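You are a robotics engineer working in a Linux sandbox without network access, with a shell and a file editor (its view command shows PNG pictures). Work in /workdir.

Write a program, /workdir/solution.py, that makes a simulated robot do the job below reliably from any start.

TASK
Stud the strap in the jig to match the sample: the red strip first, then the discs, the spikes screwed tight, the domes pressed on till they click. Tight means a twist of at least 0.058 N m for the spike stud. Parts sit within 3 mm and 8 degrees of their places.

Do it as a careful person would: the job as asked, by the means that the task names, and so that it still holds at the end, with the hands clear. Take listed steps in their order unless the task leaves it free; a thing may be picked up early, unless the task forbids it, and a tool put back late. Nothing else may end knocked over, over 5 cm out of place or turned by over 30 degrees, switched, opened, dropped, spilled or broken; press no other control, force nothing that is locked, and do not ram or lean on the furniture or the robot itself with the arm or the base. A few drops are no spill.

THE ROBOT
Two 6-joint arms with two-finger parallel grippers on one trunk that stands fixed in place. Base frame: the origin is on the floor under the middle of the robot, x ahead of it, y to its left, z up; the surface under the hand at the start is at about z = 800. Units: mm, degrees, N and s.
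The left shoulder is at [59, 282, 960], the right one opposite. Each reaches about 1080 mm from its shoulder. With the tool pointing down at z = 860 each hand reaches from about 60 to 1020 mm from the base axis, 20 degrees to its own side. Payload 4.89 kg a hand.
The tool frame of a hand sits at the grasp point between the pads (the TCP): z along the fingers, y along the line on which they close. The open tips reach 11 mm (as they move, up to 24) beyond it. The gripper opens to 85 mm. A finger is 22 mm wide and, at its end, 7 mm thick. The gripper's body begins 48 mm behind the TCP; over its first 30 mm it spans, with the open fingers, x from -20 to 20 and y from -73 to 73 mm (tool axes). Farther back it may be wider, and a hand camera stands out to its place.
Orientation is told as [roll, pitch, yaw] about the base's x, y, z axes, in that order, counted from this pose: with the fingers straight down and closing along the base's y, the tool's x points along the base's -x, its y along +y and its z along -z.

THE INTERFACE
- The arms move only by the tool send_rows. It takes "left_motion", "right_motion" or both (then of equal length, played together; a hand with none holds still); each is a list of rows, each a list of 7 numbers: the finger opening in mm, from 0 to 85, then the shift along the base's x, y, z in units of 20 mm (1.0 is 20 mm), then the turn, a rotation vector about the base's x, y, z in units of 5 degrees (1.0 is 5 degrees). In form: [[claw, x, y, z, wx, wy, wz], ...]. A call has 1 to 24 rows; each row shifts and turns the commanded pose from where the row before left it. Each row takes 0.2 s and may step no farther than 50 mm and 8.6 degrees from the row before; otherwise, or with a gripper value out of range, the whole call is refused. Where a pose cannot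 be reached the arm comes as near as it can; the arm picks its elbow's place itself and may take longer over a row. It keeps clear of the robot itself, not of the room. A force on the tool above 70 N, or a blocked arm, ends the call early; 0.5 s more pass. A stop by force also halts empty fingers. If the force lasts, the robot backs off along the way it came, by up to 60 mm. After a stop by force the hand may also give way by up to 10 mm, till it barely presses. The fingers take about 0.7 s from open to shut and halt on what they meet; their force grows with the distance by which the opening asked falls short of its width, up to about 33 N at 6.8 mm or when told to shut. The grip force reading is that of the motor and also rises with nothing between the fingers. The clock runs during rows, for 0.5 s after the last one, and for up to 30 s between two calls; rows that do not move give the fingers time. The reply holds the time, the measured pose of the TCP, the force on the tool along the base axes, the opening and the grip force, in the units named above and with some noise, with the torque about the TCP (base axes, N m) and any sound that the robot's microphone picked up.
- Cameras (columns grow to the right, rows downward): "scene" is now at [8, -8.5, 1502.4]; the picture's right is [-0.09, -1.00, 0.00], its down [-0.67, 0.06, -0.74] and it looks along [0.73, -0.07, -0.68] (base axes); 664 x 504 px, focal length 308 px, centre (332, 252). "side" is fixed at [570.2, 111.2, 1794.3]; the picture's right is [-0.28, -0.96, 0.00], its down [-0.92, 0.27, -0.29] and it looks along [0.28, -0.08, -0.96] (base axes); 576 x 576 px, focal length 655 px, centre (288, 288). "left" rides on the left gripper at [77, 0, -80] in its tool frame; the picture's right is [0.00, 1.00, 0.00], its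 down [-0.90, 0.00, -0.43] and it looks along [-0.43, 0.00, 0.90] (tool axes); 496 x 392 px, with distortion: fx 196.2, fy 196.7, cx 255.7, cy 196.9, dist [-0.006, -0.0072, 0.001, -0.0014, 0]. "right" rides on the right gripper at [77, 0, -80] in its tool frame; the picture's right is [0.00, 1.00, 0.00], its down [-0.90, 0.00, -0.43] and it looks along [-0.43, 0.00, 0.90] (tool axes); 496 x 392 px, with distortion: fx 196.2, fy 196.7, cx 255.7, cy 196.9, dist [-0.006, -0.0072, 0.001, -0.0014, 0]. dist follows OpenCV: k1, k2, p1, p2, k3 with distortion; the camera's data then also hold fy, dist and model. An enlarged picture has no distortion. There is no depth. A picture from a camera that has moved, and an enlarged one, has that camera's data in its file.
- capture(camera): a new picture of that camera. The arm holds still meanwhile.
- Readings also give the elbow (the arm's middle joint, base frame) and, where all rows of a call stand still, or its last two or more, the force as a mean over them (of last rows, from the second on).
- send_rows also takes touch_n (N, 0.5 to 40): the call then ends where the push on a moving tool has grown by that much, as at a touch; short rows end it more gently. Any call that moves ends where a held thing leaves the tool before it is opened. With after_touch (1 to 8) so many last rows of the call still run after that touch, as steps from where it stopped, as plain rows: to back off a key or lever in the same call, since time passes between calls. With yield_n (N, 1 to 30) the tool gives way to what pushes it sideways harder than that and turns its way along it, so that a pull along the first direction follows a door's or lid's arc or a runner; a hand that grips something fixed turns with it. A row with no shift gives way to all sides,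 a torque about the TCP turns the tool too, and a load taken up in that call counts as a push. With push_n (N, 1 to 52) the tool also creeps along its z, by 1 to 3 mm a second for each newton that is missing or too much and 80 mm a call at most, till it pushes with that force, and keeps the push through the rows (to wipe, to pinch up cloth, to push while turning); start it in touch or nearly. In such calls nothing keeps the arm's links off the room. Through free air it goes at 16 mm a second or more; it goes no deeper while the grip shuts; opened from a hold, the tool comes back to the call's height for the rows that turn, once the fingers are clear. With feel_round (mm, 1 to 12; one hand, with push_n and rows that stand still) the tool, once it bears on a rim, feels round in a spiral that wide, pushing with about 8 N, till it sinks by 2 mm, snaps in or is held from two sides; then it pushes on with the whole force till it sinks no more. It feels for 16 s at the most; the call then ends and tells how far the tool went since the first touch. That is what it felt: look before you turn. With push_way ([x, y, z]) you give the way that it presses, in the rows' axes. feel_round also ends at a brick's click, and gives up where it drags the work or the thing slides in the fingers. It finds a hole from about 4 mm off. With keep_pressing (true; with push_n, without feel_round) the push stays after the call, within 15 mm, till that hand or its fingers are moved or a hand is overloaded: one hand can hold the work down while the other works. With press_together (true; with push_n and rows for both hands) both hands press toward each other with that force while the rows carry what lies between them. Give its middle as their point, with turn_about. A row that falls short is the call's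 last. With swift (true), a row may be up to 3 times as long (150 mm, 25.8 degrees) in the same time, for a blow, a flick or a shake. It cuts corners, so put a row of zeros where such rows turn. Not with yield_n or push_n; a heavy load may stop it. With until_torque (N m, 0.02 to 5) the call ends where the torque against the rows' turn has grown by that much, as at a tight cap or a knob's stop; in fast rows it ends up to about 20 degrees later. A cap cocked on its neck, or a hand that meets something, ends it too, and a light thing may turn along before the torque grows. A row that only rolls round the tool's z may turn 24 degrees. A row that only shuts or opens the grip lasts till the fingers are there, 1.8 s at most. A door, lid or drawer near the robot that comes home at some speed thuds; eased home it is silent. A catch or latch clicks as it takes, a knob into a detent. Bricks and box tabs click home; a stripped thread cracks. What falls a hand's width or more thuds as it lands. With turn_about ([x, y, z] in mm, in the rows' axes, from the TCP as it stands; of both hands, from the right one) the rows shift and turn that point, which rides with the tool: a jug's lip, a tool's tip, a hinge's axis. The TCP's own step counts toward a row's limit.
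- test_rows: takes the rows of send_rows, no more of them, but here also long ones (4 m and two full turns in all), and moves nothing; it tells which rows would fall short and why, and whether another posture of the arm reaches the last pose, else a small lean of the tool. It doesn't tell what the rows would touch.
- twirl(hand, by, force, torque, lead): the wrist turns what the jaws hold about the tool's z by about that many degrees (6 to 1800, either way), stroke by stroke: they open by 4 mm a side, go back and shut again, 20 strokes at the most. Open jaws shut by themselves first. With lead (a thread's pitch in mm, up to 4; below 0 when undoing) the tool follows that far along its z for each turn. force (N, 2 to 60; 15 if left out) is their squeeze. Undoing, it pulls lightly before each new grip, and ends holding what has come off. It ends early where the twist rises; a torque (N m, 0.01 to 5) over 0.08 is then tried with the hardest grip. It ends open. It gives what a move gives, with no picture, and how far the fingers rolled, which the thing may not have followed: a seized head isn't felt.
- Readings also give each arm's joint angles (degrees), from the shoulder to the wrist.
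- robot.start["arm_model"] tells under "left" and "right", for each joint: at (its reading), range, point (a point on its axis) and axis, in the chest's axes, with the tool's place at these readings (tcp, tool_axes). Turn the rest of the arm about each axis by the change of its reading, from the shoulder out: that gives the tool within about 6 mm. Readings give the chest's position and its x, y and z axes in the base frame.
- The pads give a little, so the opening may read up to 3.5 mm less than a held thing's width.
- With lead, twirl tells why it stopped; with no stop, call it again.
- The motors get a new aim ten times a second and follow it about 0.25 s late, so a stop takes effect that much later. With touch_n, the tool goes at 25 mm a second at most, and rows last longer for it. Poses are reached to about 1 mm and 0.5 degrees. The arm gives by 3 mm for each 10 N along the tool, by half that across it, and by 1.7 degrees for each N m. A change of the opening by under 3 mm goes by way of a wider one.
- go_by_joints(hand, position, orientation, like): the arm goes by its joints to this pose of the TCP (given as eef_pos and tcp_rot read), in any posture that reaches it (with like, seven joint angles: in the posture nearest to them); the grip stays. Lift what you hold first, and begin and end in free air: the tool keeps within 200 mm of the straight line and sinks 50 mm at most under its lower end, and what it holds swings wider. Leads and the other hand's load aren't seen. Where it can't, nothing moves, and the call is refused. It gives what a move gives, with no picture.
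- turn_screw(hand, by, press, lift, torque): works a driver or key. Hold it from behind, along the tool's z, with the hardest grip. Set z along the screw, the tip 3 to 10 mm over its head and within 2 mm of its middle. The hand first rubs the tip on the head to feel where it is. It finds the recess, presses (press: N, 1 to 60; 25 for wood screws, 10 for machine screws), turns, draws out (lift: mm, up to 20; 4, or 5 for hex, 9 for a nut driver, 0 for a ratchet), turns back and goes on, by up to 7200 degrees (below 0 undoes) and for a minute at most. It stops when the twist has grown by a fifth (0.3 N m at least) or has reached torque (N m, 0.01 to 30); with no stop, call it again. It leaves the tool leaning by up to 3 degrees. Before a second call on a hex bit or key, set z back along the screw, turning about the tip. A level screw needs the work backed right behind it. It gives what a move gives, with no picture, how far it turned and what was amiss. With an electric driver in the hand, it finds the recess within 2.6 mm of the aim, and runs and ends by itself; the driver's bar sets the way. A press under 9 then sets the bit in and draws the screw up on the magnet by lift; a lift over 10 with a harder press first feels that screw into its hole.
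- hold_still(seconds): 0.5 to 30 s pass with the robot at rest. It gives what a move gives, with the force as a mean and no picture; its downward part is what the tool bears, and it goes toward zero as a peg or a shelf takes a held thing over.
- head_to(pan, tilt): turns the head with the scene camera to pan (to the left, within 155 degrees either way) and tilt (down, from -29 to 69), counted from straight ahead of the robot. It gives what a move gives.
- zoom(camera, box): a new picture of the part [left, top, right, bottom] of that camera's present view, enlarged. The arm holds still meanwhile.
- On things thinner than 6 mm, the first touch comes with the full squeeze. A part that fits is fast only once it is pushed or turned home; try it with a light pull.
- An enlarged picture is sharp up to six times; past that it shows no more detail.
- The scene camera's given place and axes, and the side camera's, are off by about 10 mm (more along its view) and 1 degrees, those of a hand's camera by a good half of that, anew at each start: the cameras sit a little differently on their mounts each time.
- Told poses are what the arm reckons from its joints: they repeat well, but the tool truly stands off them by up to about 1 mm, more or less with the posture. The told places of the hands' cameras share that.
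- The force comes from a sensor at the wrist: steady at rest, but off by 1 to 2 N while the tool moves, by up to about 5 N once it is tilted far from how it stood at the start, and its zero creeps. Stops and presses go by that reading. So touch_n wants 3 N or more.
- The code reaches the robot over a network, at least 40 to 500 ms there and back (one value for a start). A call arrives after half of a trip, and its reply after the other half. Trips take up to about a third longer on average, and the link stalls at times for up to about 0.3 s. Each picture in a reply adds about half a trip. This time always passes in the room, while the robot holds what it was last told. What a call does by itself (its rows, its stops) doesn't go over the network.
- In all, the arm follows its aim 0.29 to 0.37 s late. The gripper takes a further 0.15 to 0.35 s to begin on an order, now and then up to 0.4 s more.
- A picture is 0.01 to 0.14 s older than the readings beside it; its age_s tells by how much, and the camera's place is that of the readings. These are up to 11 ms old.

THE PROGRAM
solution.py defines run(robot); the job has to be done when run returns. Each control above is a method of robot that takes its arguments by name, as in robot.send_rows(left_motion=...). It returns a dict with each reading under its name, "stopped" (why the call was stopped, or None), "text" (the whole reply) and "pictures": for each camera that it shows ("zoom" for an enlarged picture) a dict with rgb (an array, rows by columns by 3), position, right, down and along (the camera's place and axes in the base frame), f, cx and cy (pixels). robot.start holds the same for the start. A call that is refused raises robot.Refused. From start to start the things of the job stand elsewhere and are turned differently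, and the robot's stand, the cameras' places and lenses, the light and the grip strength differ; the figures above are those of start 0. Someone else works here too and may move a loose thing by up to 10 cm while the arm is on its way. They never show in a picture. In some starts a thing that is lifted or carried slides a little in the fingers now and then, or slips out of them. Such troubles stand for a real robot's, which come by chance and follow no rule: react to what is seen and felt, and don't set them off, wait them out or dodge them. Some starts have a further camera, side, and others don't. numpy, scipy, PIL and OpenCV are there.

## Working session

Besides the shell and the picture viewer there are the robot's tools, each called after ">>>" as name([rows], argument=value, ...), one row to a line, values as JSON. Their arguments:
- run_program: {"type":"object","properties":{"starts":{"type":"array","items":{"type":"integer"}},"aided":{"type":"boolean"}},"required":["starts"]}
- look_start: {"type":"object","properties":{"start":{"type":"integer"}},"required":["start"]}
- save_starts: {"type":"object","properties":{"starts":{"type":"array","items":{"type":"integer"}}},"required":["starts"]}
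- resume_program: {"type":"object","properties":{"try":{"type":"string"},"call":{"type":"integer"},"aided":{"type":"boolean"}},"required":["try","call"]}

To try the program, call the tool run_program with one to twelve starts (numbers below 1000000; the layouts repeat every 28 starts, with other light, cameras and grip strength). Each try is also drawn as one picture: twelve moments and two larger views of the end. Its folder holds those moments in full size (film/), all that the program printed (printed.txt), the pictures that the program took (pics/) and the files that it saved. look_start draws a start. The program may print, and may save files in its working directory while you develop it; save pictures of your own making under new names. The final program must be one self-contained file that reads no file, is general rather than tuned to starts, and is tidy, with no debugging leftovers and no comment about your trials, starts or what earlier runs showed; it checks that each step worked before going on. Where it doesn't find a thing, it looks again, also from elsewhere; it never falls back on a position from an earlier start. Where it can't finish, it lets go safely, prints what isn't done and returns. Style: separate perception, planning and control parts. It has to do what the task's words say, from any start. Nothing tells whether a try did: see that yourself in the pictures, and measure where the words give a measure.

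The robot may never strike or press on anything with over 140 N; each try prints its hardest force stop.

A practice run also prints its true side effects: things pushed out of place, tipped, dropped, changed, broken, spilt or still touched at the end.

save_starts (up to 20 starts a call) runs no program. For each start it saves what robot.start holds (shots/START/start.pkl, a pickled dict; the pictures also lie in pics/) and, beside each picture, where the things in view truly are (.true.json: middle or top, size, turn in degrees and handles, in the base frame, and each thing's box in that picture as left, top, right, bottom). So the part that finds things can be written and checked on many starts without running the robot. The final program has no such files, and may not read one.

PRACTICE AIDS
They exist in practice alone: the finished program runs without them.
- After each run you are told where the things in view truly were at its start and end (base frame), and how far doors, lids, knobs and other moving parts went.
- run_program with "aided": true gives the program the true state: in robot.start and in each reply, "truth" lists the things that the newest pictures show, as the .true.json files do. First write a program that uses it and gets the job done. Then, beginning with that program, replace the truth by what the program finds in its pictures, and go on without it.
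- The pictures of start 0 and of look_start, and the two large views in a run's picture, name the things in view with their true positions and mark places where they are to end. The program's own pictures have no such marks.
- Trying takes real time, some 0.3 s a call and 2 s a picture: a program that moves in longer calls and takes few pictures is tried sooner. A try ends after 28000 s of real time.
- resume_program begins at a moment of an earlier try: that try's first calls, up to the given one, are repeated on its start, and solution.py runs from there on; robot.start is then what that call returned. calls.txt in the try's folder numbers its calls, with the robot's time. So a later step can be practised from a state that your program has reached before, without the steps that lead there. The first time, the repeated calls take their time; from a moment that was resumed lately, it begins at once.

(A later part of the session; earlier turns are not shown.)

>>> run_program(starts=[140,141,142,143,144,145,146,147,148,149,150,151])

```text
start 140: the program ran to its end; ended at 1012 s after 690 calls; force stops 0; side effects: none; picture: runs/026_start140/film.png
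truly, at the start (base frame, mm): red leather strip middle [915.0, -40.0, 818.0], turned 90.0 degrees; brass concho disc middle [875.0, -240.0, 819.0], turned -90.0 degrees; teal concho disc middle [875.0, -300.0, 819.0], turned -90.0 degrees; teal concho disc middle [800.0, -240.0, 819.0], turned -90.0 degrees; brass concho disc middle [800.0, -300.0, 819.0], turned -90.0 degrees; spike stud middle [814.0, 264.0, 822.0], turned -114.0 degrees; spike stud middle [760.0, 316.0, 813.0], turned 125.0 degrees; spike stud middle [861.0, 314.0, 814.0], turned 67.0 degrees; spike stud middle [819.0, 301.0, 814.0], turned 99.0 degrees; dome stud middle [933.0, 261.0, 816.0], turned -58.0 degrees; dome stud middle [781.0, 236.0, 816.0], turned -110.0 degrees; dome stud middle [719.0, 203.0, 816.0], turned -137.0 degrees; pocket flap pattern middle [591.0, 429.0, 804.0], turned -90.0 degrees; pocket facing pattern middle [608.0, 471.0, 802.0], turned -90.0 degrees; waist tab pattern middle [605.0, 472.0, 803.0], turned -90.0 degrees; cuff tab pattern middle [616.0, 479.0, 801.0], turned -90.0 degrees
truly, at the end (base frame, mm): red leather strip middle [835.0, -38.0, 814.0], turned 90.0 degrees; brass concho disc middle [836.0, 64.0, 818.0], turned -74.0 degrees; teal concho disc middle [836.0, -72.0, 818.0], turned -75.0 degrees; teal concho disc middle [836.0, -4.0, 818.0], turned -74.0 degrees; brass concho disc middle [836.0, -140.0, 818.0], turned -75.0 degrees; spike stud middle [836.0, -4.0, 833.0], turned 77.0 degrees; spike stud middle [836.0, -140.0, 833.0], turned 150.0 degrees; spike stud middle [836.0, 64.0, 833.0], turned -155.0 degrees; spike stud middle [836.0, -72.0, 833.0], turned -134.0 degrees; dome stud middle [836.0, -38.0, 823.0], turned -118.0 degrees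; dome stud middle [836.0, -106.0, 823.0], turned -170.0 degrees; dome stud middle [836.0, 30.0, 823.0], turned -168.0 degrees; amber ballpoint pen middle [544.0, 572.0, 804.0], turned -7.0 degrees; foil wrapped pen middle [541.0, 562.0, 805.0], turned -8.0 degrees; capped marker middle [420.0, -480.0, 810.0], turned -28.0 degrees; curved wooden ruler middle [620.0, 720.0, 804.0], turned -90.0 degrees
a spike is tight: it stood up to 0.070 N m
a spike is tight: it stood up to 0.070 N m
a spike is tight: it stood up to 0.070 N m
a spike is tight: it stood up to 0.070 N m
the strap is studded like the sample

start 141: the program ran to its end; ended at 1171 s after 768 calls; force stops 0; side effects: none; picture: runs/026_start141/film.png
truly, at the start (base frame, mm): red leather strip middle [965.0, -90.0, 818.0], turned 90.0 degrees; brass concho disc middle [925.0, -290.0, 819.0], turned -90.0 degrees; teal concho disc middle [925.0, -350.0, 819.0], turned -90.0 degrees; teal concho disc middle [850.0, -290.0, 819.0], turned -90.0 degrees; brass concho disc middle [850.0, -350.0, 819.0], turned -90.0 degrees; spike stud middle [831.0, 152.0, 822.0], turned 178.0 degrees; spike stud middle [939.0, 239.0, 813.0], turned 12.0 degrees; spike stud middle [900.0, 261.0, 814.0], turned 110.0 degrees; spike stud middle [771.0, 114.0, 822.0], turned 36.0 degrees; dome stud middle [780.0, 202.0, 816.0], turned 122.0 degrees; dome stud middle [903.0, 129.0, 816.0], turned -26.0 degrees; dome stud middle [773.0, 156.0, 816.0], turned -151.0 degrees; pencil middle [600.0, -330.0, 804.0], turned -22.0 degrees; sample card middle [805.0, -90.0, 828.0], turned 90.0 degrees; red tie string middle [408.0, -296.0, 801.0]; tape measure middle [626.0, 247.0, 808.0], its own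 corners [[572.0, 505.0, 812.0], [694.0, -116.0, 816.0], [694.0, -115.0, 800.0], [572.0, 494.0, 800.0]], 50% lying open
truly, at the end (base frame, mm): red leather strip middle [886.0, -89.0, 814.0], turned 90.0 degrees; brass concho disc middle [885.0, 15.0, 818.0], turned -66.0 degrees; teal concho disc middle [886.0, -121.0, 818.0], turned -75.0 degrees; teal concho disc middle [886.0, -53.0, 818.0], turned -76.0 degrees; brass concho disc middle [885.0, -191.0, 818.0], turned -91.0 degrees; spike stud middle [885.0, 14.0, 833.0], turned -41.0 degrees; spike stud middle [885.0, -54.0, 833.0], turned -163.0 degrees; spike stud middle [885.0, -122.0, 833.0], turned 56.0 degrees; spike stud middle [885.0, -190.0, 833.0], turned 158.0 degrees; dome stud middle [885.0, -20.0, 823.0], turned 65.0 degrees; dome stud middle [885.0, -88.0, 823.0], turned -37.0 degrees; dome stud middle [885.0, -156.0, 823.0], turned -115.0 degrees; capped marker middle [470.0, -530.0, 810.0], turned -28.0 degrees; large cream card middle [477.0, -535.0, 800.0], turned -90.0 degrees; small cream card middle [467.0, -528.0, 801.0], turned -90.0 degrees; amber ballpoint pen middle [594.0, 522.0, 804.0], turned -7.0 degrees
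a spike is tight: it stood up to 0.070 N m
setback: the left hand was stopped on its way
a spike is tight: it stood up to 0.070 N m
a spike is tight: it stood up to 0.070 N m
a spike is tight: it stood up to 0.070 N m
the strap is studded like the sample

start 142: the program ran to its end; ended at 1562 s after 892 calls; force stops 0; side effects: none; picture: runs/026_start142/film.png
truly, at the start (base frame, mm): red leather strip middle [485.0, 40.0, 818.0], turned -90.0 degrees; brass concho disc middle [525.0, 240.0, 819.0], turned 90.0 degrees; teal concho disc middle [525.0, 300.0, 819.0], turned 90.0 degrees; teal concho disc middle [600.0, 240.0, 819.0], turned 90.0 degrees; brass concho disc middle [600.0, 300.0, 819.0], turned 90.0 degrees; spike stud middle [610.0, -189.0, 822.0], turned -53.0 degrees; spike stud middle [713.0, -243.0, 805.0], turned -102.0 degrees; spike stud middle [562.0, -197.0, 822.0], turned 78.0 degrees; spike stud middle [471.0, -276.0, 813.0], turned 66.0 degrees; dome stud middle [493.0, -240.0, 816.0], turned 180.0 degrees; dome stud middle [673.0, -185.0, 816.0], turned -120.0 degrees; dome stud middle [492.0, -152.0, 816.0], turned -28.0 degrees; blank pattern card middle [562.0, -465.0, 801.0], turned 90.0 degrees; sample card middle [645.0, 40.0, 828.0], turned -90.0 degrees; waist strap middle [565.0, 40.0, 817.0], turned -90.0 degrees; studding board middle [565.0, 40.0, 810.0], turned -90.0 degrees
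truly, at the end (base frame, mm): red leather strip middle [566.0, 37.0, 814.0], turned -90.0 degrees; brass concho disc middle [565.0, -65.0, 818.0], turned 30.0 degrees; teal concho disc middle [566.0, 70.0, 818.0], turned 72.0 degrees; teal concho disc middle [566.0, 3.0, 818.0], turned 74.0 degrees; brass concho disc middle [565.0, 138.0, 818.0], turned 73.0 degrees; spike stud middle [565.0, 71.0, 833.0], turned -145.0 degrees; spike stud middle [565.0, 3.0, 833.0], turned 10.0 degrees; spike stud middle [565.0, -65.0, 833.0], turned -132.0 degrees; spike stud middle [565.0, 139.0, 833.0], turned 147.0 degrees; dome stud middle [565.0, -31.0, 823.0], turned -135.0 degrees; dome stud middle [565.0, 105.0, 823.0], turned -150.0 degrees; dome stud middle [565.0, 37.0, 823.0], turned 1.0 degrees; pen pot middle [500.0, 540.0, 849.0], turned 90.0 degrees; iron pattern weight middle [565.0, 445.0, 824.0], turned 90.0 degrees; blank pattern card middle [562.0, -465.0, 801.0], turned 90.0 degrees; iron pattern weight middle [490.0, 400.0, 824.0], turned 90.0 degrees
setback: the right hand was stopped on its way
a spike is tight: it stood up to 0.070 N m
a spike is tight: it stood up to 0.070 N m
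a spike is tight: it stood up to 0.070 N m
a spike is tight: it stood up to 0.070 N m
the strap is studded like the sample

start 143: the program ran to its end; ended at 1186 s after 712 calls; force stops 0; side effects: none; picture: runs/026_start143/film.png
truly, at the start (base frame, mm): red leather strip middle [535.0, 90.0, 818.0], turned -90.0 degrees; brass concho disc middle [575.0, 290.0, 819.0], turned 90.0 degrees; teal concho disc middle [575.0, 350.0, 819.0], turned 90.0 degrees; teal concho disc middle [650.0, 290.0, 819.0], turned 90.0 degrees; brass concho disc middle [650.0, 350.0, 819.0], turned 90.0 degrees; spike stud middle [686.0, -128.0, 822.0], turned -163.0 degrees; spike stud middle [692.0, -180.0, 822.0], turned -44.0 degrees; spike stud middle [589.0, -90.0, 822.0], turned 110.0 degrees; spike stud middle [630.0, -210.0, 822.0], turned 135.0 degrees; dome stud middle [592.0, -245.0, 808.0], turned -20.0 degrees; dome stud middle [745.0, -204.0, 807.0], turned -91.0 degrees; dome stud middle [600.0, -176.0, 816.0], turned 160.0 degrees; waist strap middle [615.0, 90.0, 817.0], turned -90.0 degrees; studding board middle [615.0, 90.0, 810.0], turned -90.0 degrees; sample card middle [695.0, 90.0, 828.0], turned -90.0 degrees; blank pattern card middle [525.0, -417.0, 801.0], turned 100.0 degrees
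truly, at the end (base frame, mm): red leather strip middle [616.0, 90.0, 814.0], turned -90.0 degrees; brass concho disc middle [615.0, -12.0, 818.0], turned 75.0 degrees; teal concho disc middle [616.0, 125.0, 818.0], turned 74.0 degrees; teal concho disc middle [615.0, 56.0, 818.0], turned 74.0 degrees; brass concho disc middle [617.0, 192.0, 818.0], turned 73.0 degrees; spike stud middle [616.0, 192.0, 833.0], turned 0.0 degrees; spike stud middle [616.0, 56.0, 833.0], turned 117.0 degrees; spike stud middle [616.0, 124.0, 833.0], turned -47.0 degrees; spike stud middle [615.0, -12.0, 833.0], turned -56.0 degrees; dome stud middle [616.0, 90.0, 823.0], turned 70.0 degrees; dome stud middle [616.0, 158.0, 823.0], turned -120.0 degrees; dome stud middle [615.0, 22.0, 823.0], turned -170.0 degrees; pen pot middle [550.0, 590.0, 849.0], turned 90.0 degrees; iron pattern weight middle [540.0, 450.0, 824.0], turned 90.0 degrees; iron pattern weight middle [615.0, 495.0, 824.0], turned 90.0 degrees; blank pattern card middle [525.0, -417.0, 801.0], turned 100.0 degrees
a spike is tight: it stood up to 0.070 N m
a spike is tight: it stood up to 0.070 N m
a spike is tight: it stood up to 0.070 N m
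a spike is tight: it stood up to 0.070 N m
the strap is studded like the sample

start 144: the program ran to its end; ended at 1236 s after 755 calls; force stops 0; side effects: none; picture: runs/026_start144/film.png
truly, at the start (base frame, mm): red leather strip middle [915.0, -140.0, 818.0], turned 90.0 degrees; brass concho disc middle [875.0, -340.0, 819.0], turned -90.0 degrees; teal concho disc middle [875.0, -400.0, 819.0], turned -90.0 degrees; teal concho disc middle [800.0, -340.0, 819.0], turned -90.0 degrees; brass concho disc middle [800.0, -400.0, 819.0], turned -90.0 degrees; spike stud middle [753.0, 199.0, 814.0], turned -88.0 degrees; spike stud middle [809.0, 96.0, 822.0], turned -109.0 degrees; spike stud middle [788.0, 182.0, 813.0], turned -33.0 degrees; spike stud middle [905.0, 42.0, 822.0], turned 18.0 degrees; dome stud middle [886.0, 74.0, 816.0], turned -38.0 degrees; dome stud middle [916.0, 107.0, 816.0], turned 111.0 degrees; dome stud middle [832.0, 195.0, 807.0], turned 3.0 degrees; pencil middle [550.0, -380.0, 804.0], turned -22.0 degrees; eraser middle [600.0, -500.0, 806.0], turned -40.0 degrees; red tie string middle [358.0, -346.0, 801.0]; tape measure middle [576.0, 197.0, 808.0], its own corners [[521.0, 455.0, 812.0], [644.0, -166.0, 816.0], [644.0, -165.0, 800.0], [522.0, 444.0, 800.0]], 50% lying open
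truly, at the end (base frame, mm): red leather strip middle [833.0, -140.0, 814.0], turned 90.0 degrees; brass concho disc middle [834.0, -36.0, 818.0], turned -75.0 degrees; teal concho disc middle [834.0, -174.0, 818.0], turned -60.0 degrees; teal concho disc middle [834.0, -105.0, 818.0], turned -75.0 degrees; brass concho disc middle [835.0, -241.0, 818.0], turned -75.0 degrees; spike stud middle [834.0, -37.0, 833.0], turned 42.0 degrees; spike stud middle [834.0, -241.0, 833.0], turned 16.0 degrees; spike stud middle [834.0, -173.0, 833.0], turned 171.0 degrees; spike stud middle [834.0, -105.0, 833.0], turned 145.0 degrees; dome stud middle [834.0, -207.0, 823.0], turned 5.0 degrees; dome stud middle [834.0, -71.0, 823.0], turned 81.0 degrees; dome stud middle [834.0, -139.0, 823.0], turned -179.0 degrees; capped marker middle [420.0, -580.0, 810.0], turned -28.0 degrees; large cream card middle [427.0, -585.0, 800.0], turned -90.0 degrees; small cream card middle [417.0, -577.0, 801.0], turned -90.0 degrees; curved wooden ruler middle [620.0, 620.0, 804.0], turned -90.0 degrees
a spike is tight: it stood up to 0.070 N m
a spike is tight: it stood up to 0.070 N m
a spike is tight: it stood up to 0.070 N m
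a spike is tight: it stood up to 0.070 N m
the strap is studded like the sample

start 145: the program ran to its end; ended at 1248 s after 791 calls; force stops 0; side effects: none; picture: runs/026_start145/film.png
truly, at the start (base frame, mm): red leather strip middle [535.0, 90.0, 818.0], turned -90.0 degrees; brass concho disc middle [575.0, 290.0, 819.0], turned 90.0 degrees; teal concho disc middle [575.0, 350.0, 819.0], turned 90.0 degrees; teal concho disc middle [650.0, 290.0, 819.0], turned 90.0 degrees; brass concho disc middle [650.0, 350.0, 819.0], turned 90.0 degrees; spike stud middle [764.0, -136.0, 805.0], turned 89.0 degrees; spike stud middle [558.0, -239.0, 813.0], turned -10.0 degrees; spike stud middle [506.0, -140.0, 822.0], turned -177.0 degrees; spike stud middle [636.0, -108.0, 822.0], turned -119.0 degrees; dome stud middle [562.0, -284.0, 808.0], turned -120.0 degrees; dome stud middle [523.0, -206.0, 816.0], turned -170.0 degrees; dome stud middle [648.0, -227.0, 807.0], turned -157.0 degrees; blank pattern card middle [525.0, -434.0, 801.0], turned 88.0 degrees; iron pattern weight middle [540.0, 450.0, 824.0], turned 90.0 degrees; rubber stamp middle [730.0, 460.0, 839.0], turned 115.0 degrees; iron pattern weight middle [615.0, 495.0, 824.0], turned 90.0 degrees
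truly, at the end (base frame, mm): red leather strip middle [617.0, 87.0, 814.0], turned -90.0 degrees; brass concho disc middle [616.0, -15.0, 818.0], turned 74.0 degrees; teal concho disc middle [617.0, 121.0, 818.0], turned 75.0 degrees; teal concho disc middle [617.0, 53.0, 818.0], turned 75.0 degrees; brass concho disc middle [617.0, 190.0, 818.0], turned 76.0 degrees; spike stud middle [617.0, 122.0, 833.0], turned 170.0 degrees; spike stud middle [616.0, 54.0, 833.0], turned 96.0 degrees; spike stud middle [616.0, -14.0, 833.0], turned -16.0 degrees; spike stud middle [617.0, 190.0, 833.0], turned 53.0 degrees; dome stud middle [616.0, 20.0, 823.0], turned -75.0 degrees; dome stud middle [617.0, 88.0, 823.0], turned -140.0 degrees; dome stud middle [617.0, 156.0, 823.0], turned -173.0 degrees; pen pot middle [550.0, 590.0, 849.0], turned 90.0 degrees; iron pattern weight middle [540.0, 450.0, 824.0], turned 90.0 degrees; iron pattern weight middle [615.0, 495.0, 824.0], turned 90.0 degrees; blank pattern card middle [525.0, -434.0, 801.0], turned 88.0 degrees
a spike is tight: it stood up to 0.070 N m
a spike is tight: it stood up to 0.070 N m
a spike is tight: it stood up to 0.070 N m
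a spike is tight: it stood up to 0.070 N m
setback: the dome did not come up with the fingers
setback: a dome is no longer where it was
the strap is studded like the sample

start 146: the program ran to its end; ended at 1328 s after 725 calls; force stops 0; side effects: none; picture: runs/026_start146/film.png
truly, at the start (base frame, mm): red leather strip middle [915.0, 60.0, 818.0], turned 90.0 degrees; brass concho disc middle [875.0, -140.0, 819.0], turned -90.0 degrees; teal concho disc middle [875.0, -200.0, 819.0], turned -90.0 degrees; teal concho disc middle [800.0, -140.0, 819.0], turned -90.0 degrees; brass concho disc middle [800.0, -200.0, 819.0], turned -90.0 degrees; spike stud middle [687.0, 350.0, 805.0], turned 91.0 degrees; spike stud middle [913.0, 412.0, 814.0], turned -176.0 degrees; spike stud middle [745.0, 381.0, 813.0], turned 86.0 degrees; spike stud middle [687.0, 289.0, 805.0], turned 83.0 degrees; dome stud middle [774.0, 350.0, 816.0], turned 103.0 degrees; dome stud middle [755.0, 316.0, 816.0], turned -101.0 degrees; dome stud middle [927.0, 386.0, 807.0], turned 108.0 degrees; pencil middle [550.0, -180.0, 804.0], turned -22.0 degrees; tape measure middle [576.0, 397.0, 808.0], its own corners [[522.0, 655.0, 812.0], [644.0, 34.0, 816.0], [644.0, 35.0, 800.0], [522.0, 644.0, 800.0]], 50% lying open; eraser middle [600.0, -300.0, 806.0], turned -40.0 degrees; pocket flap pattern middle [591.0, 529.0, 804.0], turned -90.0 degrees
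truly, at the end (base frame, mm): red leather strip middle [835.0, 61.0, 814.0], turned 90.0 degrees; brass concho disc middle [836.0, 162.0, 818.0], turned -65.0 degrees; teal concho disc middle [836.0, 27.0, 818.0], turned -75.0 degrees; teal concho disc middle [837.0, 94.0, 818.0], turned -83.0 degrees; brass concho disc middle [836.0, -42.0, 818.0], turned -74.0 degrees; spike stud middle [835.0, 27.0, 833.0], turned -107.0 degrees; spike stud middle [836.0, 163.0, 833.0], turned -4.0 degrees; spike stud middle [836.0, 95.0, 833.0], turned 133.0 degrees; spike stud middle [835.0, -41.0, 833.0], turned -64.0 degrees; dome stud middle [835.0, -7.0, 823.0], turned 59.0 degrees; dome stud middle [836.0, 129.0, 823.0], turned -147.0 degrees; dome stud middle [836.0, 61.0, 823.0], turned -28.0 degrees; foil wrapped pen middle [541.0, 662.0, 805.0], turned -8.0 degrees; amber ballpoint pen middle [544.0, 672.0, 804.0], turned -7.0 degrees; card trimming middle [368.0, 596.0, 800.0], its own corners [[287.0, 680.0, 800.0], [370.0, 583.0, 801.0], [457.0, 521.0, 801.0], [442.0, 539.0, 801.0]], 100% lying open; waist tab pattern middle [605.0, 572.0, 803.0], turned -90.0 degrees
a spike is tight: it stood up to 0.070 N m
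a spike is tight: it stood up to 0.070 N m
a spike is tight: it stood up to 0.070 N m
a spike is tight: it stood up to 0.070 N m
the strap is studded like the sample

start 147: the program ran to its end; ended at 1402 s after 856 calls; force stops 0; side effects: none; picture: runs/026_start147/film.png
truly, at the start (base frame, mm): red leather strip middle [915.0, -40.0, 818.0], turned 90.0 degrees; brass concho disc middle [875.0, -240.0, 819.0], turned -90.0 degrees; teal concho disc middle [875.0, -300.0, 819.0], turned -90.0 degrees; teal concho disc middle [800.0, -240.0, 819.0], turned -90.0 degrees; brass concho disc middle [800.0, -300.0, 819.0], turned -90.0 degrees; spike stud middle [845.0, 301.0, 805.0], turned -122.0 degrees; spike stud middle [686.0, 222.0, 805.0], turned -102.0 degrees; spike stud middle [911.0, 135.0, 822.0], turned 159.0 degrees; spike stud middle [721.0, 140.0, 822.0], turned 134.0 degrees; dome stud middle [901.0, 167.0, 816.0], turned 29.0 degrees; dome stud middle [653.0, 277.0, 807.0], turned 84.0 degrees; dome stud middle [935.0, 281.0, 807.0], turned 118.0 degrees; pencil middle [550.0, -280.0, 804.0], turned -22.0 degrees; tape measure middle [576.0, 297.0, 808.0], its own corners [[522.0, 555.0, 812.0], [644.0, -66.0, 816.0], [644.0, -65.0, 800.0], [522.0, 544.0, 800.0]], 50% lying open; eraser middle [600.0, -400.0, 806.0], turned -40.0 degrees; sample card middle [755.0, -40.0, 828.0], turned 90.0 degrees
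truly, at the end (base frame, mm): red leather strip middle [836.0, -40.0, 814.0], turned 89.0 degrees; brass concho disc middle [836.0, 62.0, 818.0], turned -60.0 degrees; teal concho disc middle [835.0, -74.0, 818.0], turned -76.0 degrees; teal concho disc middle [836.0, -6.0, 818.0], turned -76.0 degrees; brass concho disc middle [835.0, -142.0, 818.0], turned -76.0 degrees; spike stud middle [835.0, -74.0, 833.0], turned -93.0 degrees; spike stud middle [835.0, -6.0, 833.0], turned 7.0 degrees; spike stud middle [836.0, 62.0, 833.0], turned -32.0 degrees; spike stud middle [835.0, -142.0, 833.0], turned -22.0 degrees; dome stud middle [835.0, -40.0, 823.0], turned -1.0 degrees; dome stud middle [835.0, 28.0, 823.0], turned 54.0 degrees; dome stud middle [835.0, -108.0, 823.0], turned -24.0 degrees; amber ballpoint pen middle [544.0, 572.0, 804.0], turned -7.0 degrees; foil wrapped pen middle [541.0, 562.0, 805.0], turned -8.0 degrees; capped marker middle [420.0, -480.0, 810.0], turned -28.0 degrees; curved wooden ruler middle [620.0, 720.0, 804.0], turned -90.0 degrees
setback: the left hand was stopped on its way
a spike is tight: it stood up to 0.070 N m
a spike is tight: it stood up to 0.070 N m
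a spike is tight: it stood up to 0.070 N m
setback: the left hand was stopped on its way
a spike is tight: it stood up to 0.070 N m
the strap is studded like the sample

start 148: the program ran to its end; ended at 1256 s after 779 calls; force stops 0; side effects: none; picture: runs/026_start148/film.png
truly, at the start (base frame, mm): red leather strip middle [915.0, 60.0, 818.0], turned 90.0 degrees; brass concho disc middle [875.0, -140.0, 819.0], turned -90.0 degrees; teal concho disc middle [875.0, -200.0, 819.0], turned -90.0 degrees; teal concho disc middle [800.0, -140.0, 819.0], turned -90.0 degrees; brass concho disc middle [800.0, -200.0, 819.0], turned -90.0 degrees; spike stud middle [806.0, 234.0, 822.0], turned -84.0 degrees; spike stud middle [801.0, 333.0, 822.0], turned -95.0 degrees; spike stud middle [692.0, 299.0, 806.0], turned 92.0 degrees; spike stud middle [916.0, 446.0, 814.0], turned -35.0 degrees; dome stud middle [862.0, 225.0, 816.0], turned -15.0 degrees; dome stud middle [728.0, 257.0, 816.0], turned -4.0 degrees; dome stud middle [838.0, 387.0, 807.0], turned -27.0 degrees; tape measure middle [576.0, 397.0, 808.0], its own corners [[522.0, 655.0, 812.0], [644.0, 34.0, 816.0], [644.0, 35.0, 800.0], [522.0, 644.0, 800.0]], 50% lying open; pocket flap pattern middle [591.0, 529.0, 804.0], turned -90.0 degrees; pocket facing pattern middle [608.0, 571.0, 802.0], turned -90.0 degrees; waist tab pattern middle [605.0, 572.0, 803.0], turned -90.0 degrees
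truly, at the end (base frame, mm): red leather strip middle [836.0, 58.0, 814.0], turned 90.0 degrees; brass concho disc middle [835.0, 159.0, 818.0], turned -66.0 degrees; teal concho disc middle [836.0, 22.0, 818.0], turned -75.0 degrees; teal concho disc middle [835.0, 91.0, 818.0], turned -83.0 degrees; brass concho disc middle [836.0, -46.0, 818.0], turned -74.0 degrees; spike stud middle [836.0, 23.0, 833.0], turned 136.0 degrees; spike stud middle [836.0, 91.0, 833.0], turned 27.0 degrees; spike stud middle [836.0, -45.0, 833.0], turned -165.0 degrees; spike stud middle [836.0, 159.0, 833.0], turned 91.0 degrees; dome stud middle [836.0, -11.0, 823.0], turned -151.0 degrees; dome stud middle [836.0, 125.0, 823.0], turned -50.0 degrees; dome stud middle [836.0, 57.0, 823.0], turned -149.0 degrees; foil wrapped pen middle [541.0, 662.0, 805.0], turned -8.0 degrees; amber ballpoint pen middle [544.0, 672.0, 804.0], turned -7.0 degrees; card trimming middle [368.0, 596.0, 800.0], its own corners [[287.0, 680.0, 800.0], [370.0, 583.0, 801.0], [457.0, 521.0, 801.0], [442.0, 539.0, 801.0]], 100% lying open; waist tab pattern middle [605.0, 572.0, 803.0], turned -90.0 degrees
a spike is tight: it stood up to 0.070 N m
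a spike is tight: it stood up to 0.070 N m
a spike is tight: it stood up to 0.070 N m
a spike is tight: it stood up to 0.070 N m
setback: the dome would not go on its post
setback: the dome would not go on its post
the strap is studded like the sample

start 149: the program ran to its end; ended at 1139 s after 722 calls; force stops 0; side effects: none; picture: runs/026_start149/film.png
truly, at the start (base frame, mm): red leather strip middle [915.0, -40.0, 818.0], turned 90.0 degrees; brass concho disc middle [875.0, -240.0, 819.0], turned -90.0 degrees; teal concho disc middle [875.0, -300.0, 819.0], turned -90.0 degrees; teal concho disc middle [800.0, -240.0, 819.0], turned -90.0 degrees; brass concho disc middle [800.0, -300.0, 819.0], turned -90.0 degrees; spike stud middle [942.0, 197.0, 822.0], turned -50.0 degrees; spike stud middle [920.0, 165.0, 822.0], turned -25.0 degrees; spike stud middle [924.0, 277.0, 813.0], turned 23.0 degrees; spike stud middle [888.0, 294.0, 806.0], turned 173.0 degrees; dome stud middle [848.0, 290.0, 807.0], turned 162.0 degrees; dome stud middle [719.0, 212.0, 816.0], turned -125.0 degrees; dome stud middle [768.0, 248.0, 816.0], turned 110.0 degrees; tape measure middle [576.0, 297.0, 808.0], its own corners [[521.0, 555.0, 812.0], [644.0, -66.0, 816.0], [644.0, -65.0, 800.0], [522.0, 544.0, 800.0]], 50% lying open; pencil middle [550.0, -280.0, 804.0], turned -22.0 degrees; red tie string middle [358.0, -246.0, 801.0]; pocket flap pattern middle [590.0, 429.0, 804.0], turned -90.0 degrees
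truly, at the end (base frame, mm): red leather strip middle [833.0, -41.0, 814.0], turned 90.0 degrees; brass concho disc middle [834.0, 62.0, 818.0], turned -75.0 degrees; teal concho disc middle [833.0, -75.0, 818.0], turned -75.0 degrees; teal concho disc middle [833.0, -6.0, 818.0], turned -73.0 degrees; brass concho disc middle [833.0, -142.0, 818.0], turned -72.0 degrees; spike stud middle [833.0, -7.0, 833.0], turned -5.0 degrees; spike stud middle [833.0, 61.0, 833.0], turned 114.0 degrees; spike stud middle [833.0, -75.0, 833.0], turned -120.0 degrees; spike stud middle [833.0, -143.0, 833.0], turned -36.0 degrees; dome stud middle [833.0, -109.0, 823.0], turned 37.0 degrees; dome stud middle [833.0, 27.0, 823.0], turned -151.0 degrees; dome stud middle [833.0, -41.0, 823.0], turned 49.0 degrees; amber ballpoint pen middle [544.0, 572.0, 804.0], turned -7.0 degrees; foil wrapped pen middle [541.0, 562.0, 805.0], turned -8.0 degrees; capped marker middle [420.0, -480.0, 810.0], turned -28.0 degrees; curved wooden ruler middle [620.0, 720.0, 804.0], turned -90.0 degrees
a spike is tight: it stood up to 0.070 N m
a spike is tight: it stood up to 0.070 N m
a spike is tight: it stood up to 0.070 N m
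a spike is tight: it stood up to 0.070 N m
the strap is studded like the sample

start 150: the program ran to its end; ended at 1129 s after 704 calls; force stops 0; side effects: none; picture: runs/026_start150/film.png
truly, at the start (base frame, mm): red leather strip middle [535.0, 90.0, 818.0], turned -90.0 degrees; brass concho disc middle [575.0, 290.0, 819.0], turned 90.0 degrees; teal concho disc middle [575.0, 350.0, 819.0], turned 90.0 degrees; teal concho disc middle [650.0, 290.0, 819.0], turned 90.0 degrees; brass concho disc middle [650.0, 350.0, 819.0], turned 90.0 degrees; spike stud middle [528.0, -52.0, 822.0], turned 80.0 degrees; spike stud middle [554.0, -304.0, 814.0], turned 9.0 degrees; spike stud middle [590.0, -238.0, 813.0], turned 116.0 degrees; spike stud middle [550.0, -207.0, 822.0], turned 89.0 degrees; dome stud middle [525.0, -90.0, 816.0], turned -170.0 degrees; dome stud middle [697.0, -155.0, 816.0], turned 59.0 degrees; dome stud middle [666.0, -110.0, 816.0], turned -60.0 degrees; waist strap middle [615.0, 90.0, 817.0], turned -90.0 degrees; studding board middle [615.0, 90.0, 810.0], turned -90.0 degrees; iron pattern weight middle [540.0, 450.0, 824.0], turned 90.0 degrees; sample card middle [695.0, 90.0, 828.0], turned -90.0 degrees
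truly, at the end (base frame, mm): red leather strip middle [616.0, 88.0, 814.0], turned -90.0 degrees; brass concho disc middle [616.0, -13.0, 818.0], turned 74.0 degrees; teal concho disc middle [617.0, 123.0, 818.0], turned 77.0 degrees; teal concho disc middle [616.0, 55.0, 818.0], turned 76.0 degrees; brass concho disc middle [616.0, 191.0, 818.0], turned 76.0 degrees; spike stud middle [616.0, 191.0, 833.0], turned -116.0 degrees; spike stud middle [616.0, -13.0, 833.0], turned 177.0 degrees; spike stud middle [616.0, 123.0, 833.0], turned -144.0 degrees; spike stud middle [616.0, 55.0, 833.0], turned -116.0 degrees; dome stud middle [616.0, 157.0, 823.0], turned 176.0 degrees; dome stud middle [616.0, 21.0, 823.0], turned 89.0 degrees; dome stud middle [616.0, 89.0, 823.0], turned -30.0 degrees; pen pot middle [550.0, 590.0, 849.0], turned 90.0 degrees; iron pattern weight middle [540.0, 450.0, 824.0], turned 90.0 degrees; iron pattern weight middle [615.0, 495.0, 824.0], turned 90.0 degrees; blank pattern card middle [602.0, -448.0, 801.0], turned 93.0 degrees
a spike is tight: it stood up to 0.070 N m
a spike is tight: it stood up to 0.070 N m
a spike is tight: it stood up to 0.070 N m
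a spike is tight: it stood up to 0.070 N m
the strap is studded like the sample

start 151: the program ran to its end; ended at 1324 s after 886 calls; force stops 0; side effects: none; picture: runs/026_start151/film.png
truly, at the start (base frame, mm): red leather strip middle [965.0, 60.0, 818.0], turned 90.0 degrees; brass concho disc middle [925.0, -140.0, 819.0], turned -90.0 degrees; teal concho disc middle [925.0, -200.0, 819.0], turned -90.0 degrees; teal concho disc middle [850.0, -140.0, 819.0], turned -90.0 degrees; brass concho disc middle [850.0, -200.0, 819.0], turned -90.0 degrees; spike stud middle [906.0, 233.0, 822.0], turned -109.0 degrees; spike stud middle [798.0, 395.0, 805.0], turned -175.0 degrees; spike stud middle [864.0, 316.0, 822.0], turned -134.0 degrees; spike stud middle [908.0, 386.0, 806.0], turned -8.0 degrees; dome stud middle [923.0, 307.0, 816.0], turned 105.0 degrees; dome stud middle [812.0, 441.0, 808.0], turned -151.0 degrees; dome stud middle [975.0, 208.0, 816.0], turned -118.0 degrees; tape measure middle [626.0, 397.0, 808.0], its own corners [[571.0, 655.0, 812.0], [694.0, 34.0, 816.0], [694.0, 35.0, 800.0], [572.0, 644.0, 800.0]], 50% lying open; red tie string middle [408.0, -146.0, 801.0]; pencil middle [600.0, -180.0, 804.0], turned -22.0 degrees; jacket picture sheet middle [496.0, 497.0, 800.0], its own corners [[352.0, 551.0, 800.0], [425.0, 359.0, 800.0], [640.0, 443.0, 800.0], [567.0, 634.0, 800.0]], 100% lying open
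truly, at the end (base frame, mm): red leather strip middle [885.0, 60.0, 814.0], turned 90.0 degrees; brass concho disc middle [885.0, 161.0, 818.0], turned -66.0 degrees; teal concho disc middle [884.0, 26.0, 818.0], turned -72.0 degrees; teal concho disc middle [884.0, 94.0, 818.0], turned -66.0 degrees; brass concho disc middle [885.0, -42.0, 818.0], turned -76.0 degrees; spike stud middle [884.0, 25.0, 833.0], turned 29.0 degrees; spike stud middle [884.0, -43.0, 833.0], turned -57.0 degrees; spike stud middle [885.0, 161.0, 833.0], turned 11.0 degrees; spike stud middle [884.0, 93.0, 833.0], turned -53.0 degrees; dome stud middle [884.0, 59.0, 823.0], turned 119.0 degrees; dome stud middle [885.0, 127.0, 823.0], turned 149.0 degrees; dome stud middle [884.0, -9.0, 823.0], turned -165.0 degrees; card trimming middle [418.0, 596.0, 800.0], its own corners [[337.0, 680.0, 800.0], [420.0, 583.0, 801.0], [507.0, 521.0, 801.0], [492.0, 539.0, 801.0]], 100% lying open; foil wrapped pen middle [591.0, 662.0, 805.0], turned -8.0 degrees; amber ballpoint pen middle [594.0, 672.0, 804.0], turned -7.0 degrees; jacket picture sheet middle [496.0, 497.0, 800.0], its own corners [[352.0, 551.0, 800.0], [425.0, 359.0, 800.0], [640.0, 443.0, 800.0], [567.0, 634.0, 800.0]], 100% lying open
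a spike is tight: it stood up to 0.070 N m
setback: the left hand was stopped on its way
a spike is tight: it stood up to 0.070 N m
a spike is tight: it stood up to 0.070 N m
a spike is tight: it stood up to 0.070 N m
the strap is studded like the sample
```

```bash
cd /workdir && ls runs/026_start141 runs/026_start141/film && head -c 1500 runs/026_start141/calls.txt; echo; for d in runs/026_start*; do echo "$d: $(cmp -s $d/solution.py solution.py && echo same-program) snaps $(grep -ciE 'snap|click' $d/calls.txt) cracks $(grep -ci crack $d/calls.txt) thuds $(grep -ci thud $d/calls.txt) left-tool $(grep -ciE 'left the tool|slip' $d/calls.txt)"; done
```

```text
runs/026_start141:
calls.txt
film
film.png
pics
printed.txt
solution.py

runs/026_start141/film:
00_0s.png
01_35s.png
02_86s.png
03_127s.png
04_200s.png
05_276s.png
06_421s.png
07_580s.png
08_716s.png
09_839s.png
10_1035s.png
11_1171s.png
1 3.3 s send_rows
2 6.9 s send_rows
3 8.0 s head_to
4 8.0 s capture
5 13.4 s send_rows
6 13.5 s zoom
7 16.1 s send_rows
8 16.2 s zoom
9 17.8 s send_rows
10 17.9 s zoom
11 19.4 s send_rows
12 19.5 s zoom
13 21.1 s send_rows
14 21.2 s zoom
15 22.7 s send_rows
16 22.8 s zoom
17 24.4 s send_rows
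18 24.4 s zoom
19 28.6 s send_rows
20 30.9 s send_rows
21 33.5 s send_rows
22 35.3 s send_rows
23 37.3 s send_rows
24 37.3 s zoom
25 37.4 s zoom
26 37.5 s zoom
27 39.3 s send_rows
28 39.4 s zoom
29 39.5 s zoom
30 39.6 s zoom
31 42.3 s send_rows
32 42.4 s zoom
33 43.9 s send_rows
34 44.0 s zoom
35 45.6 s send_rows
36 45.6 s zoom
37 49.9 s send_rows
38 50.0 s zoom
39 51.5 s send_rows
40 51.6 s zoom
41 53.2 s send_rows
42 53.2 s zoom
43 55.2 s send_rows
44 55.3 s zoom
45 56.8 s send_rows
46 56.9 s zoom
47 58.5 s send_rows
48 58.5 s zoom
49 60.6 s send_rows
50 60.7 s zoom
51 62.2 s send_rows
52 62.3 s zoom
53 63.9 s send_rows
54 63.9 s zoom
55 65.8 s send_rows
56 65.9 s zoom
57 67.5 s send_rows
58 67.5 s zoom
59 69.1 s send_rows
60 69.2 s zoom
61 73.9 s send_rows
62 78.8 s send_rows
63 78.8 s zoom
64 81.5 s send_rows
65 81.5 s zoom
66 83.1 s send_rows
67 83.2 s zoom
68 84.7 s send_rows
69 84.8 s zoom
70 86.5 s send_rows
71 86.6 s zoom
72 88.1 s send_rows
73 88.2 s zoom
74 89.8 s send_rows
75 89.8 s zoom
76 93.2 s send_rows
77 95.5 s send_rows
78 98.0 s send_rows
79 99.7 s send_rows
80 102.1 s send_rows
81 102.1 s zoom
82 103.7 s send_rows
83 103.8 s zoom
84 105.3 s send_rows
85 105.5 s zoom
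8
runs/026_start140: same-program snaps 0 cracks 0 thuds 0 left-tool 0
runs/026_start141: same-program snaps 0 cracks 0 thuds 0 left-tool 0
runs/026_start142: same-program snaps 0 cracks 0 thuds 0 left-tool 0
runs/026_start143: same-program snaps 0 cracks 0 thuds 0 left-tool 0
runs/026_start144: same-program snaps 0 cracks 0 thuds 0 left-tool 0
runs/026_start145: same-program snaps 0 cracks 0 thuds 0 left-tool 0
runs/026_start146: same-program snaps 0 cracks 0 thuds 0 left-tool 0
runs/026_start147: same-program snaps 0 cracks 0 thuds 0 left-tool 0
runs/026_start148: same-program snaps 0 cracks 0 thuds 0 left-tool 0
runs/026_start149: same-program snaps 0 cracks 0 thuds 0 left-tool 0
runs/026_start150: same-program snaps 0 cracks 0 thuds 0 left-tool 0
runs/026_start151: same-program snaps 0 cracks 0 thuds 0 left-tool 0
```

View /workdir/runs/026_start147/film.png

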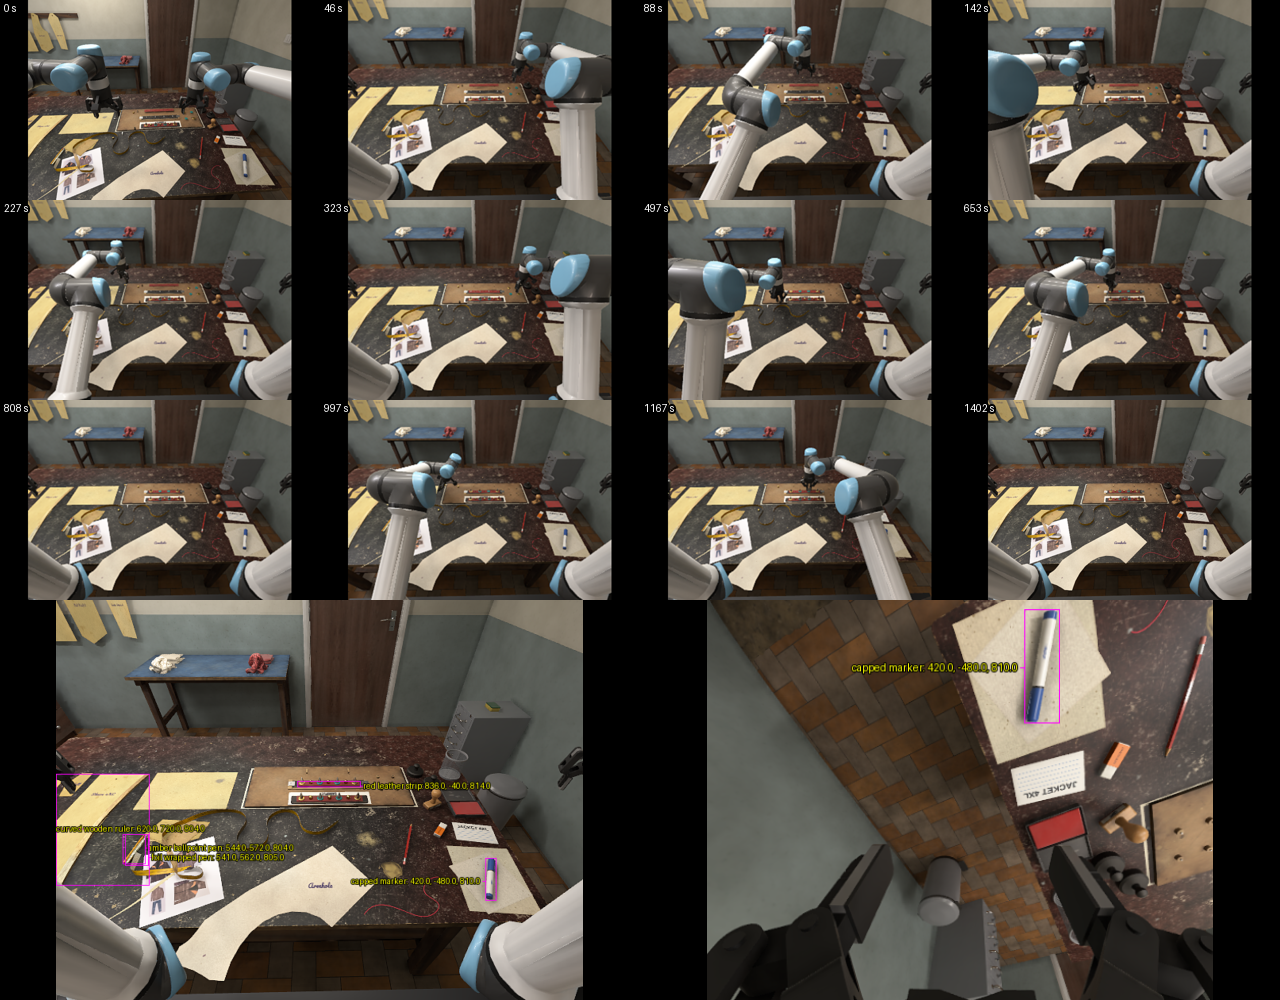

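```bash
cd /workdir && cat > t42.py <<'EOF'
import glob,cv2,numpy as np
tiles=[]
for s in range(140,152):
    f=sorted(glob.glob(f'runs/026_start{s}/pics/*.png'))[-1]
    im=cv2.resize(cv2.imread(f),(372,294)); cv2.putText(im,str(s),(5,22),0,0.8,(255,255,255),2); tiles.append(im)
cv2.imwrite('v/last026.png',np.vstack([np.hstack(tiles[i:i+4]) for i in (0,4,8)]))
EOF
python3 t42.py; for d in runs/025_start*; do awk -v d=$d '/take .* dome/{t=$0; on=1} /take .* (spike|disc|strip)/{on=0} on && /taken/{g=$0} on && (/down at/||/snap/||/NOT FAST/){sub(/^\[[^]]*\]/,""); printf "%s |", $0} on && /inspect/{sub(/.*off/,"off"); print " => " $0; on=0}' $d/log.txt | sed "s/^/${d#runs/025_}: /" | sed -E 's/ +/ /g' | cut -c1-330; done; cat x_short.py
```

```text
start57: ! snap | down at 68.0 off [ 0.02 -0.59 0.31] fall -1.7 lean 6.0 g14.5/31 F[ 1.5 0.3 -0.7] | => off [-0.34 -0.4 0.11] tilt 1.6
start57: ! snap | down at -68.0 off [0.22 0.55 0.31] fall -1.5 lean 6.3 g14.5/32 F[ 1.2 0.3 -0.6] | => off [-0.15 -0.02 0.05] tilt 1.9
start57: down at -0.0 off [-0.04 -0.35 5.43] fall -0.6 lean 20.5 g14.5/32 F[-0.7 1. 0.8] | NOT FAST | ! snap | down at -0.0 off [0.36 0.75 0.53] fall -0.6 lean 20.5 g14.1/32 F[ 0.6 1.5 -0.3] | => off [-0.45 0.01 0.47] tilt 0.4
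start60: ! snap | down at -68.0 off [-0.58 -0.63 0.64] fall -0.9 lean 5.7 g14.5/28 F[-0.5 -1.1 -0.6] | => off [-0.22 -0.16 -0.06] tilt 0.9
start60: ! snap | down at 68.0 off [-0.77 0.07 0.38] fall -1.0 lean 15.8 g14.0/28 F[-2.3 0.8 0.2] | => off [-0.51 0.08 0.33] tilt 0.8
start60: ! snap | down at 0.0 off [-0.35 0.53 0.26] fall -0.5 lean 5.7 g14.5/28 F[-1.6 1.2 0.2] | => off [-0.27 -0.98 0.51] tilt 0.5
start65: ! snap | down at -68.0 off [0.13 0.11 0.95] fall -0.6 lean 0.1 g14.3/40 F[-0.3 1.1 -2. ] | => off [-0.34 0.09 0.16] tilt 0.4
start65: ! snap | down at -0.0 off [0.06 0.4 0.3 ] fall -0.7 lean 0.9 g14.3/40 F[ 0.3 0. -0.4] | => off [-0.35 0.2 0.16] tilt 0.5
start65: ! snap | down at 68.0 off [0.43 0.35 0.88] fall -0.8 lean 10.8 g14.0/40 F[ 0.6 -0.8 0. ] | => off [-0.35 -0.01 0.18] tilt 1.9
start67: ! snap | down at -68.0 off [-0.07 -0.29 -0.07] fall -1.2 lean 0.5 g14.0/38 F[-0.8 -0.8 -1.4] | => off [-0.46 0.19 0.2 ] tilt 0.2
start67: ! snap | down at 0.0 off [ 0.09 -0.17 0.31] fall -1.7 lean 0.1 g14.3/38 F[ 0.2 0. -1.7] | => off [-0.16 0.09 -0.2 ] tilt 1.8
start67: ! snap | down at 68.0 off [0.15 0.01 0.55] fall -0.8 lean 6.7 g14.0/38 F[ 0.4 0.6 -0.4] | => off [-0.28 -0.02 0.49] tilt 0.3
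start71: ! snap | down at -68.0 off [ 0.22 -0.33 0.28] fall -1.6 lean 1.4 g14.1/41 F[-1.1 0.2 -0.9] | => off [ 0.12 -0.15 0.12] tilt 0.4
start71: ! snap | down at -0.0 off [ 0.02 -0.34 0.64] fall -1.1 lean 0.0 g14.4/42 F[ 0.2 0.6 -0.7] | => off [-0.34 -0.41 0.14] tilt 0.4
start71: ! snap | down at 68.0 off [-0.6 0.58 0.46] fall -1.1 lean 6.0 g14.1/42 F[ 0.3 -0.3 -0.7] | => off [-0.6 0.31 0.31] tilt 1.3
start73: ! snap | down at -68.0 off [-0.06 0.35 0.75] fall -2.4 lean 0.9 g14.4/28 F[ 0.6 -0.3 -0.2] | => off [-0.04 -0.09 0.28] tilt 1.0
start73: ! snap | down at 0.0 off [-0.19 0.36 0.51] fall -0.5 lean 0.6 g14.4/27 F[ 0.6 -0.7 -0.5] | => off [-0.19 0.12 0.18] tilt 1.5
start73: down at 68.0 off [ 0.25 0.23 -1.14] fall -1.2 lean 0.9 g14.0/28 F[ 1.4 -1.6 1.4] | NOT FAST | down at 68.0 off [ 0.71 0.41 -0.94] fall -1.2 lean 0.9 g14.0/28 F[ 1. -1.6 0.3] | NOT FAST | down at 68.0 off [ 0.76 -0.27 1.48] fall -0.6 lean 0.1 g14.4/28 F[-0.3 -0.1 1.4] | ! snap | => off [0.42 0.28 0.28] tilt 0.8
start76: ! snap | down at -68.0 off [-0.02 -1.49 0.09] fall -1.1 lean 0.3 g14.3/25 F[ 1. -1.6 -0.9] | => off [-0.41 0.05 0.28] tilt 0.5
start76: ! snap | down at -0.0 off [-0.39 -0.41 0.32] fall -1.6 lean 0.6 g14.3/25 F[ 0.6 -3. -0.3] | => off [-0.33 0.11 0.31] tilt 0.2
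start76: ! snap | down at 68.0 off [-0.66 0.68 0.44] fall -1.4 lean 6.2 g14.3/25 F[-1.1 -0.6 -1.3] | => off [-0.08 0.07 0.28] tilt 1.6
start77: down at -68.0 off [0.39 0.13 3.43] fall -1.1 lean 0.3 g14.1/31 F[1.3 1.3 2.2] | NOT FAST | down at -68.0 off [-0.03 -0.54 -0.67] fall -1.1 lean 0.3 g14.1/31 F[0.6 1.2 2.1] | NOT FAST | down at -68.0 off [-0.64 -0.2 1.71] fall -0.9 lean 0.5 g14.1/30 F[1.5 0.6 1.8] | ! snap | => off [-0.24 -0.03 0.11] tilt 0.8
start77: ! snap | down at -0.0 off [-0.87 -0.08 0.43] fall -0.9 lean 0.1 g14.3/31 F[-1. 1.4 0.1] | => off [-0.08 0.03 -0.63] tilt 1.1
start77: ! snap | down at 68.0 off [-0.18 -0.97 0.87] fall -1.5 lean 8.7 g14.1/31 F[-0.2 0.3 0.5] | => off [-0.09 0.08 -0.02] tilt 0.9
start79: ! snap | down at -68.0 off [ 0.15 -0.34 0.23] fall -1.6 lean 0.8 g14.0/32 F[-0.2 -0.1 -0.1] | => off [-0.22 0.2 0.32] tilt 1.6
start79: ! snap | down at 0.0 off [ 0.07 -0.44 0.53] fall -1.4 lean 0.2 g14.0/32 F[ 0.7 0.9 -0.5] | => off [-0.5 -0.28 0.66] tilt 1.3
start79: ! snap | down at 68.0 off [ 0. -0.7 -0.13] fall -1.1 lean 0.6 g14.0/32 F[ 0.5 0.3 -0.1] | => off [-0.31 0.05 0.29] tilt 2.0
start83: down at 68.0 off [0.09 1.21 6.18] fall -1.9 lean 0.2 g13.9/39 F[ 1.6 -0.8 -0.2] | NOT FAST | ! snap | down at 68.0 off [ 0.3 -0.42 0.58] fall -1.9 lean 0.2 g13.9/40 F[ 1. -0.8 -1.8] | => off [ 0.36 0.18 -0.24] tilt 2.5
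start83: ! snap | down at -68.0 off [ 0.06 0.05 -0.1 ] fall -2.3 lean 5.5 g14.5/40 F[-0.2 -0.6 0.5] | => off [-0.16 -0.15 -0.02] tilt 1.3
start83: ! snap | down at 0.0 off [ 0.36 -0.21 1.01] fall -1.6 lean 15.0 g14.5/40 F[-0.8 -0.6 -0.1] | => off [-0.17 -0.4 0.3 ] tilt 0.6
start86: ! snap | down at -68.0 off [ 0.39 -0.16 0.27] fall -1.4 lean 0.1 g14.3/28 F[ 0.6 -0.6 0.7] | => off [-0.14 0.07 0.16] tilt 1.6
start86: ! snap | down at -0.0 off [ 0.32 -0.13 0.4 ] fall -1.5 lean 0.9 g13.9/28 F[ 1. -1.3 -1.2] | => off [-0.11 0.27 0.14] tilt 1.6
start86: down at 68.0 off [-0.28 -0.44 1.52] fall -1.3 lean 0.5 g14.3/27 F[ 0.5 -1.1 0. ] | ! snap | => off [ 0.17 0.13 -0.04] tilt 1.8
start87: ! snap | down at -68.0 off [ 0.08 -0.2 0.13] fall -1.6 lean 0.0 g14.4/39 F[ 0.3 -1. 0.1] | => off [-0.1 0. 0.11] tilt 1.2
start87: ! snap | down at -0.0 off [0.28 0.19 0.21] fall -2.0 lean 1.2 g14.0/38 F[ 0.9 -0.9 -0.4] | => off [-0.18 -0.27 0.65] tilt 1.1
start87: ! snap | down at 68.0 off [ 0.14 -0.03 0.36] fall -1.3 lean 0.2 g14.0/39 F[ 1.1 -1.8 -0.4] | => off [-0.17 0.13 0.05] tilt 1.5
_ma = Job.mount_all
def _m(s, shape):
    if shape is SPIKE: raise Setback('enough')
    _ma(s, shape)
Job.mount_all = _m
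```

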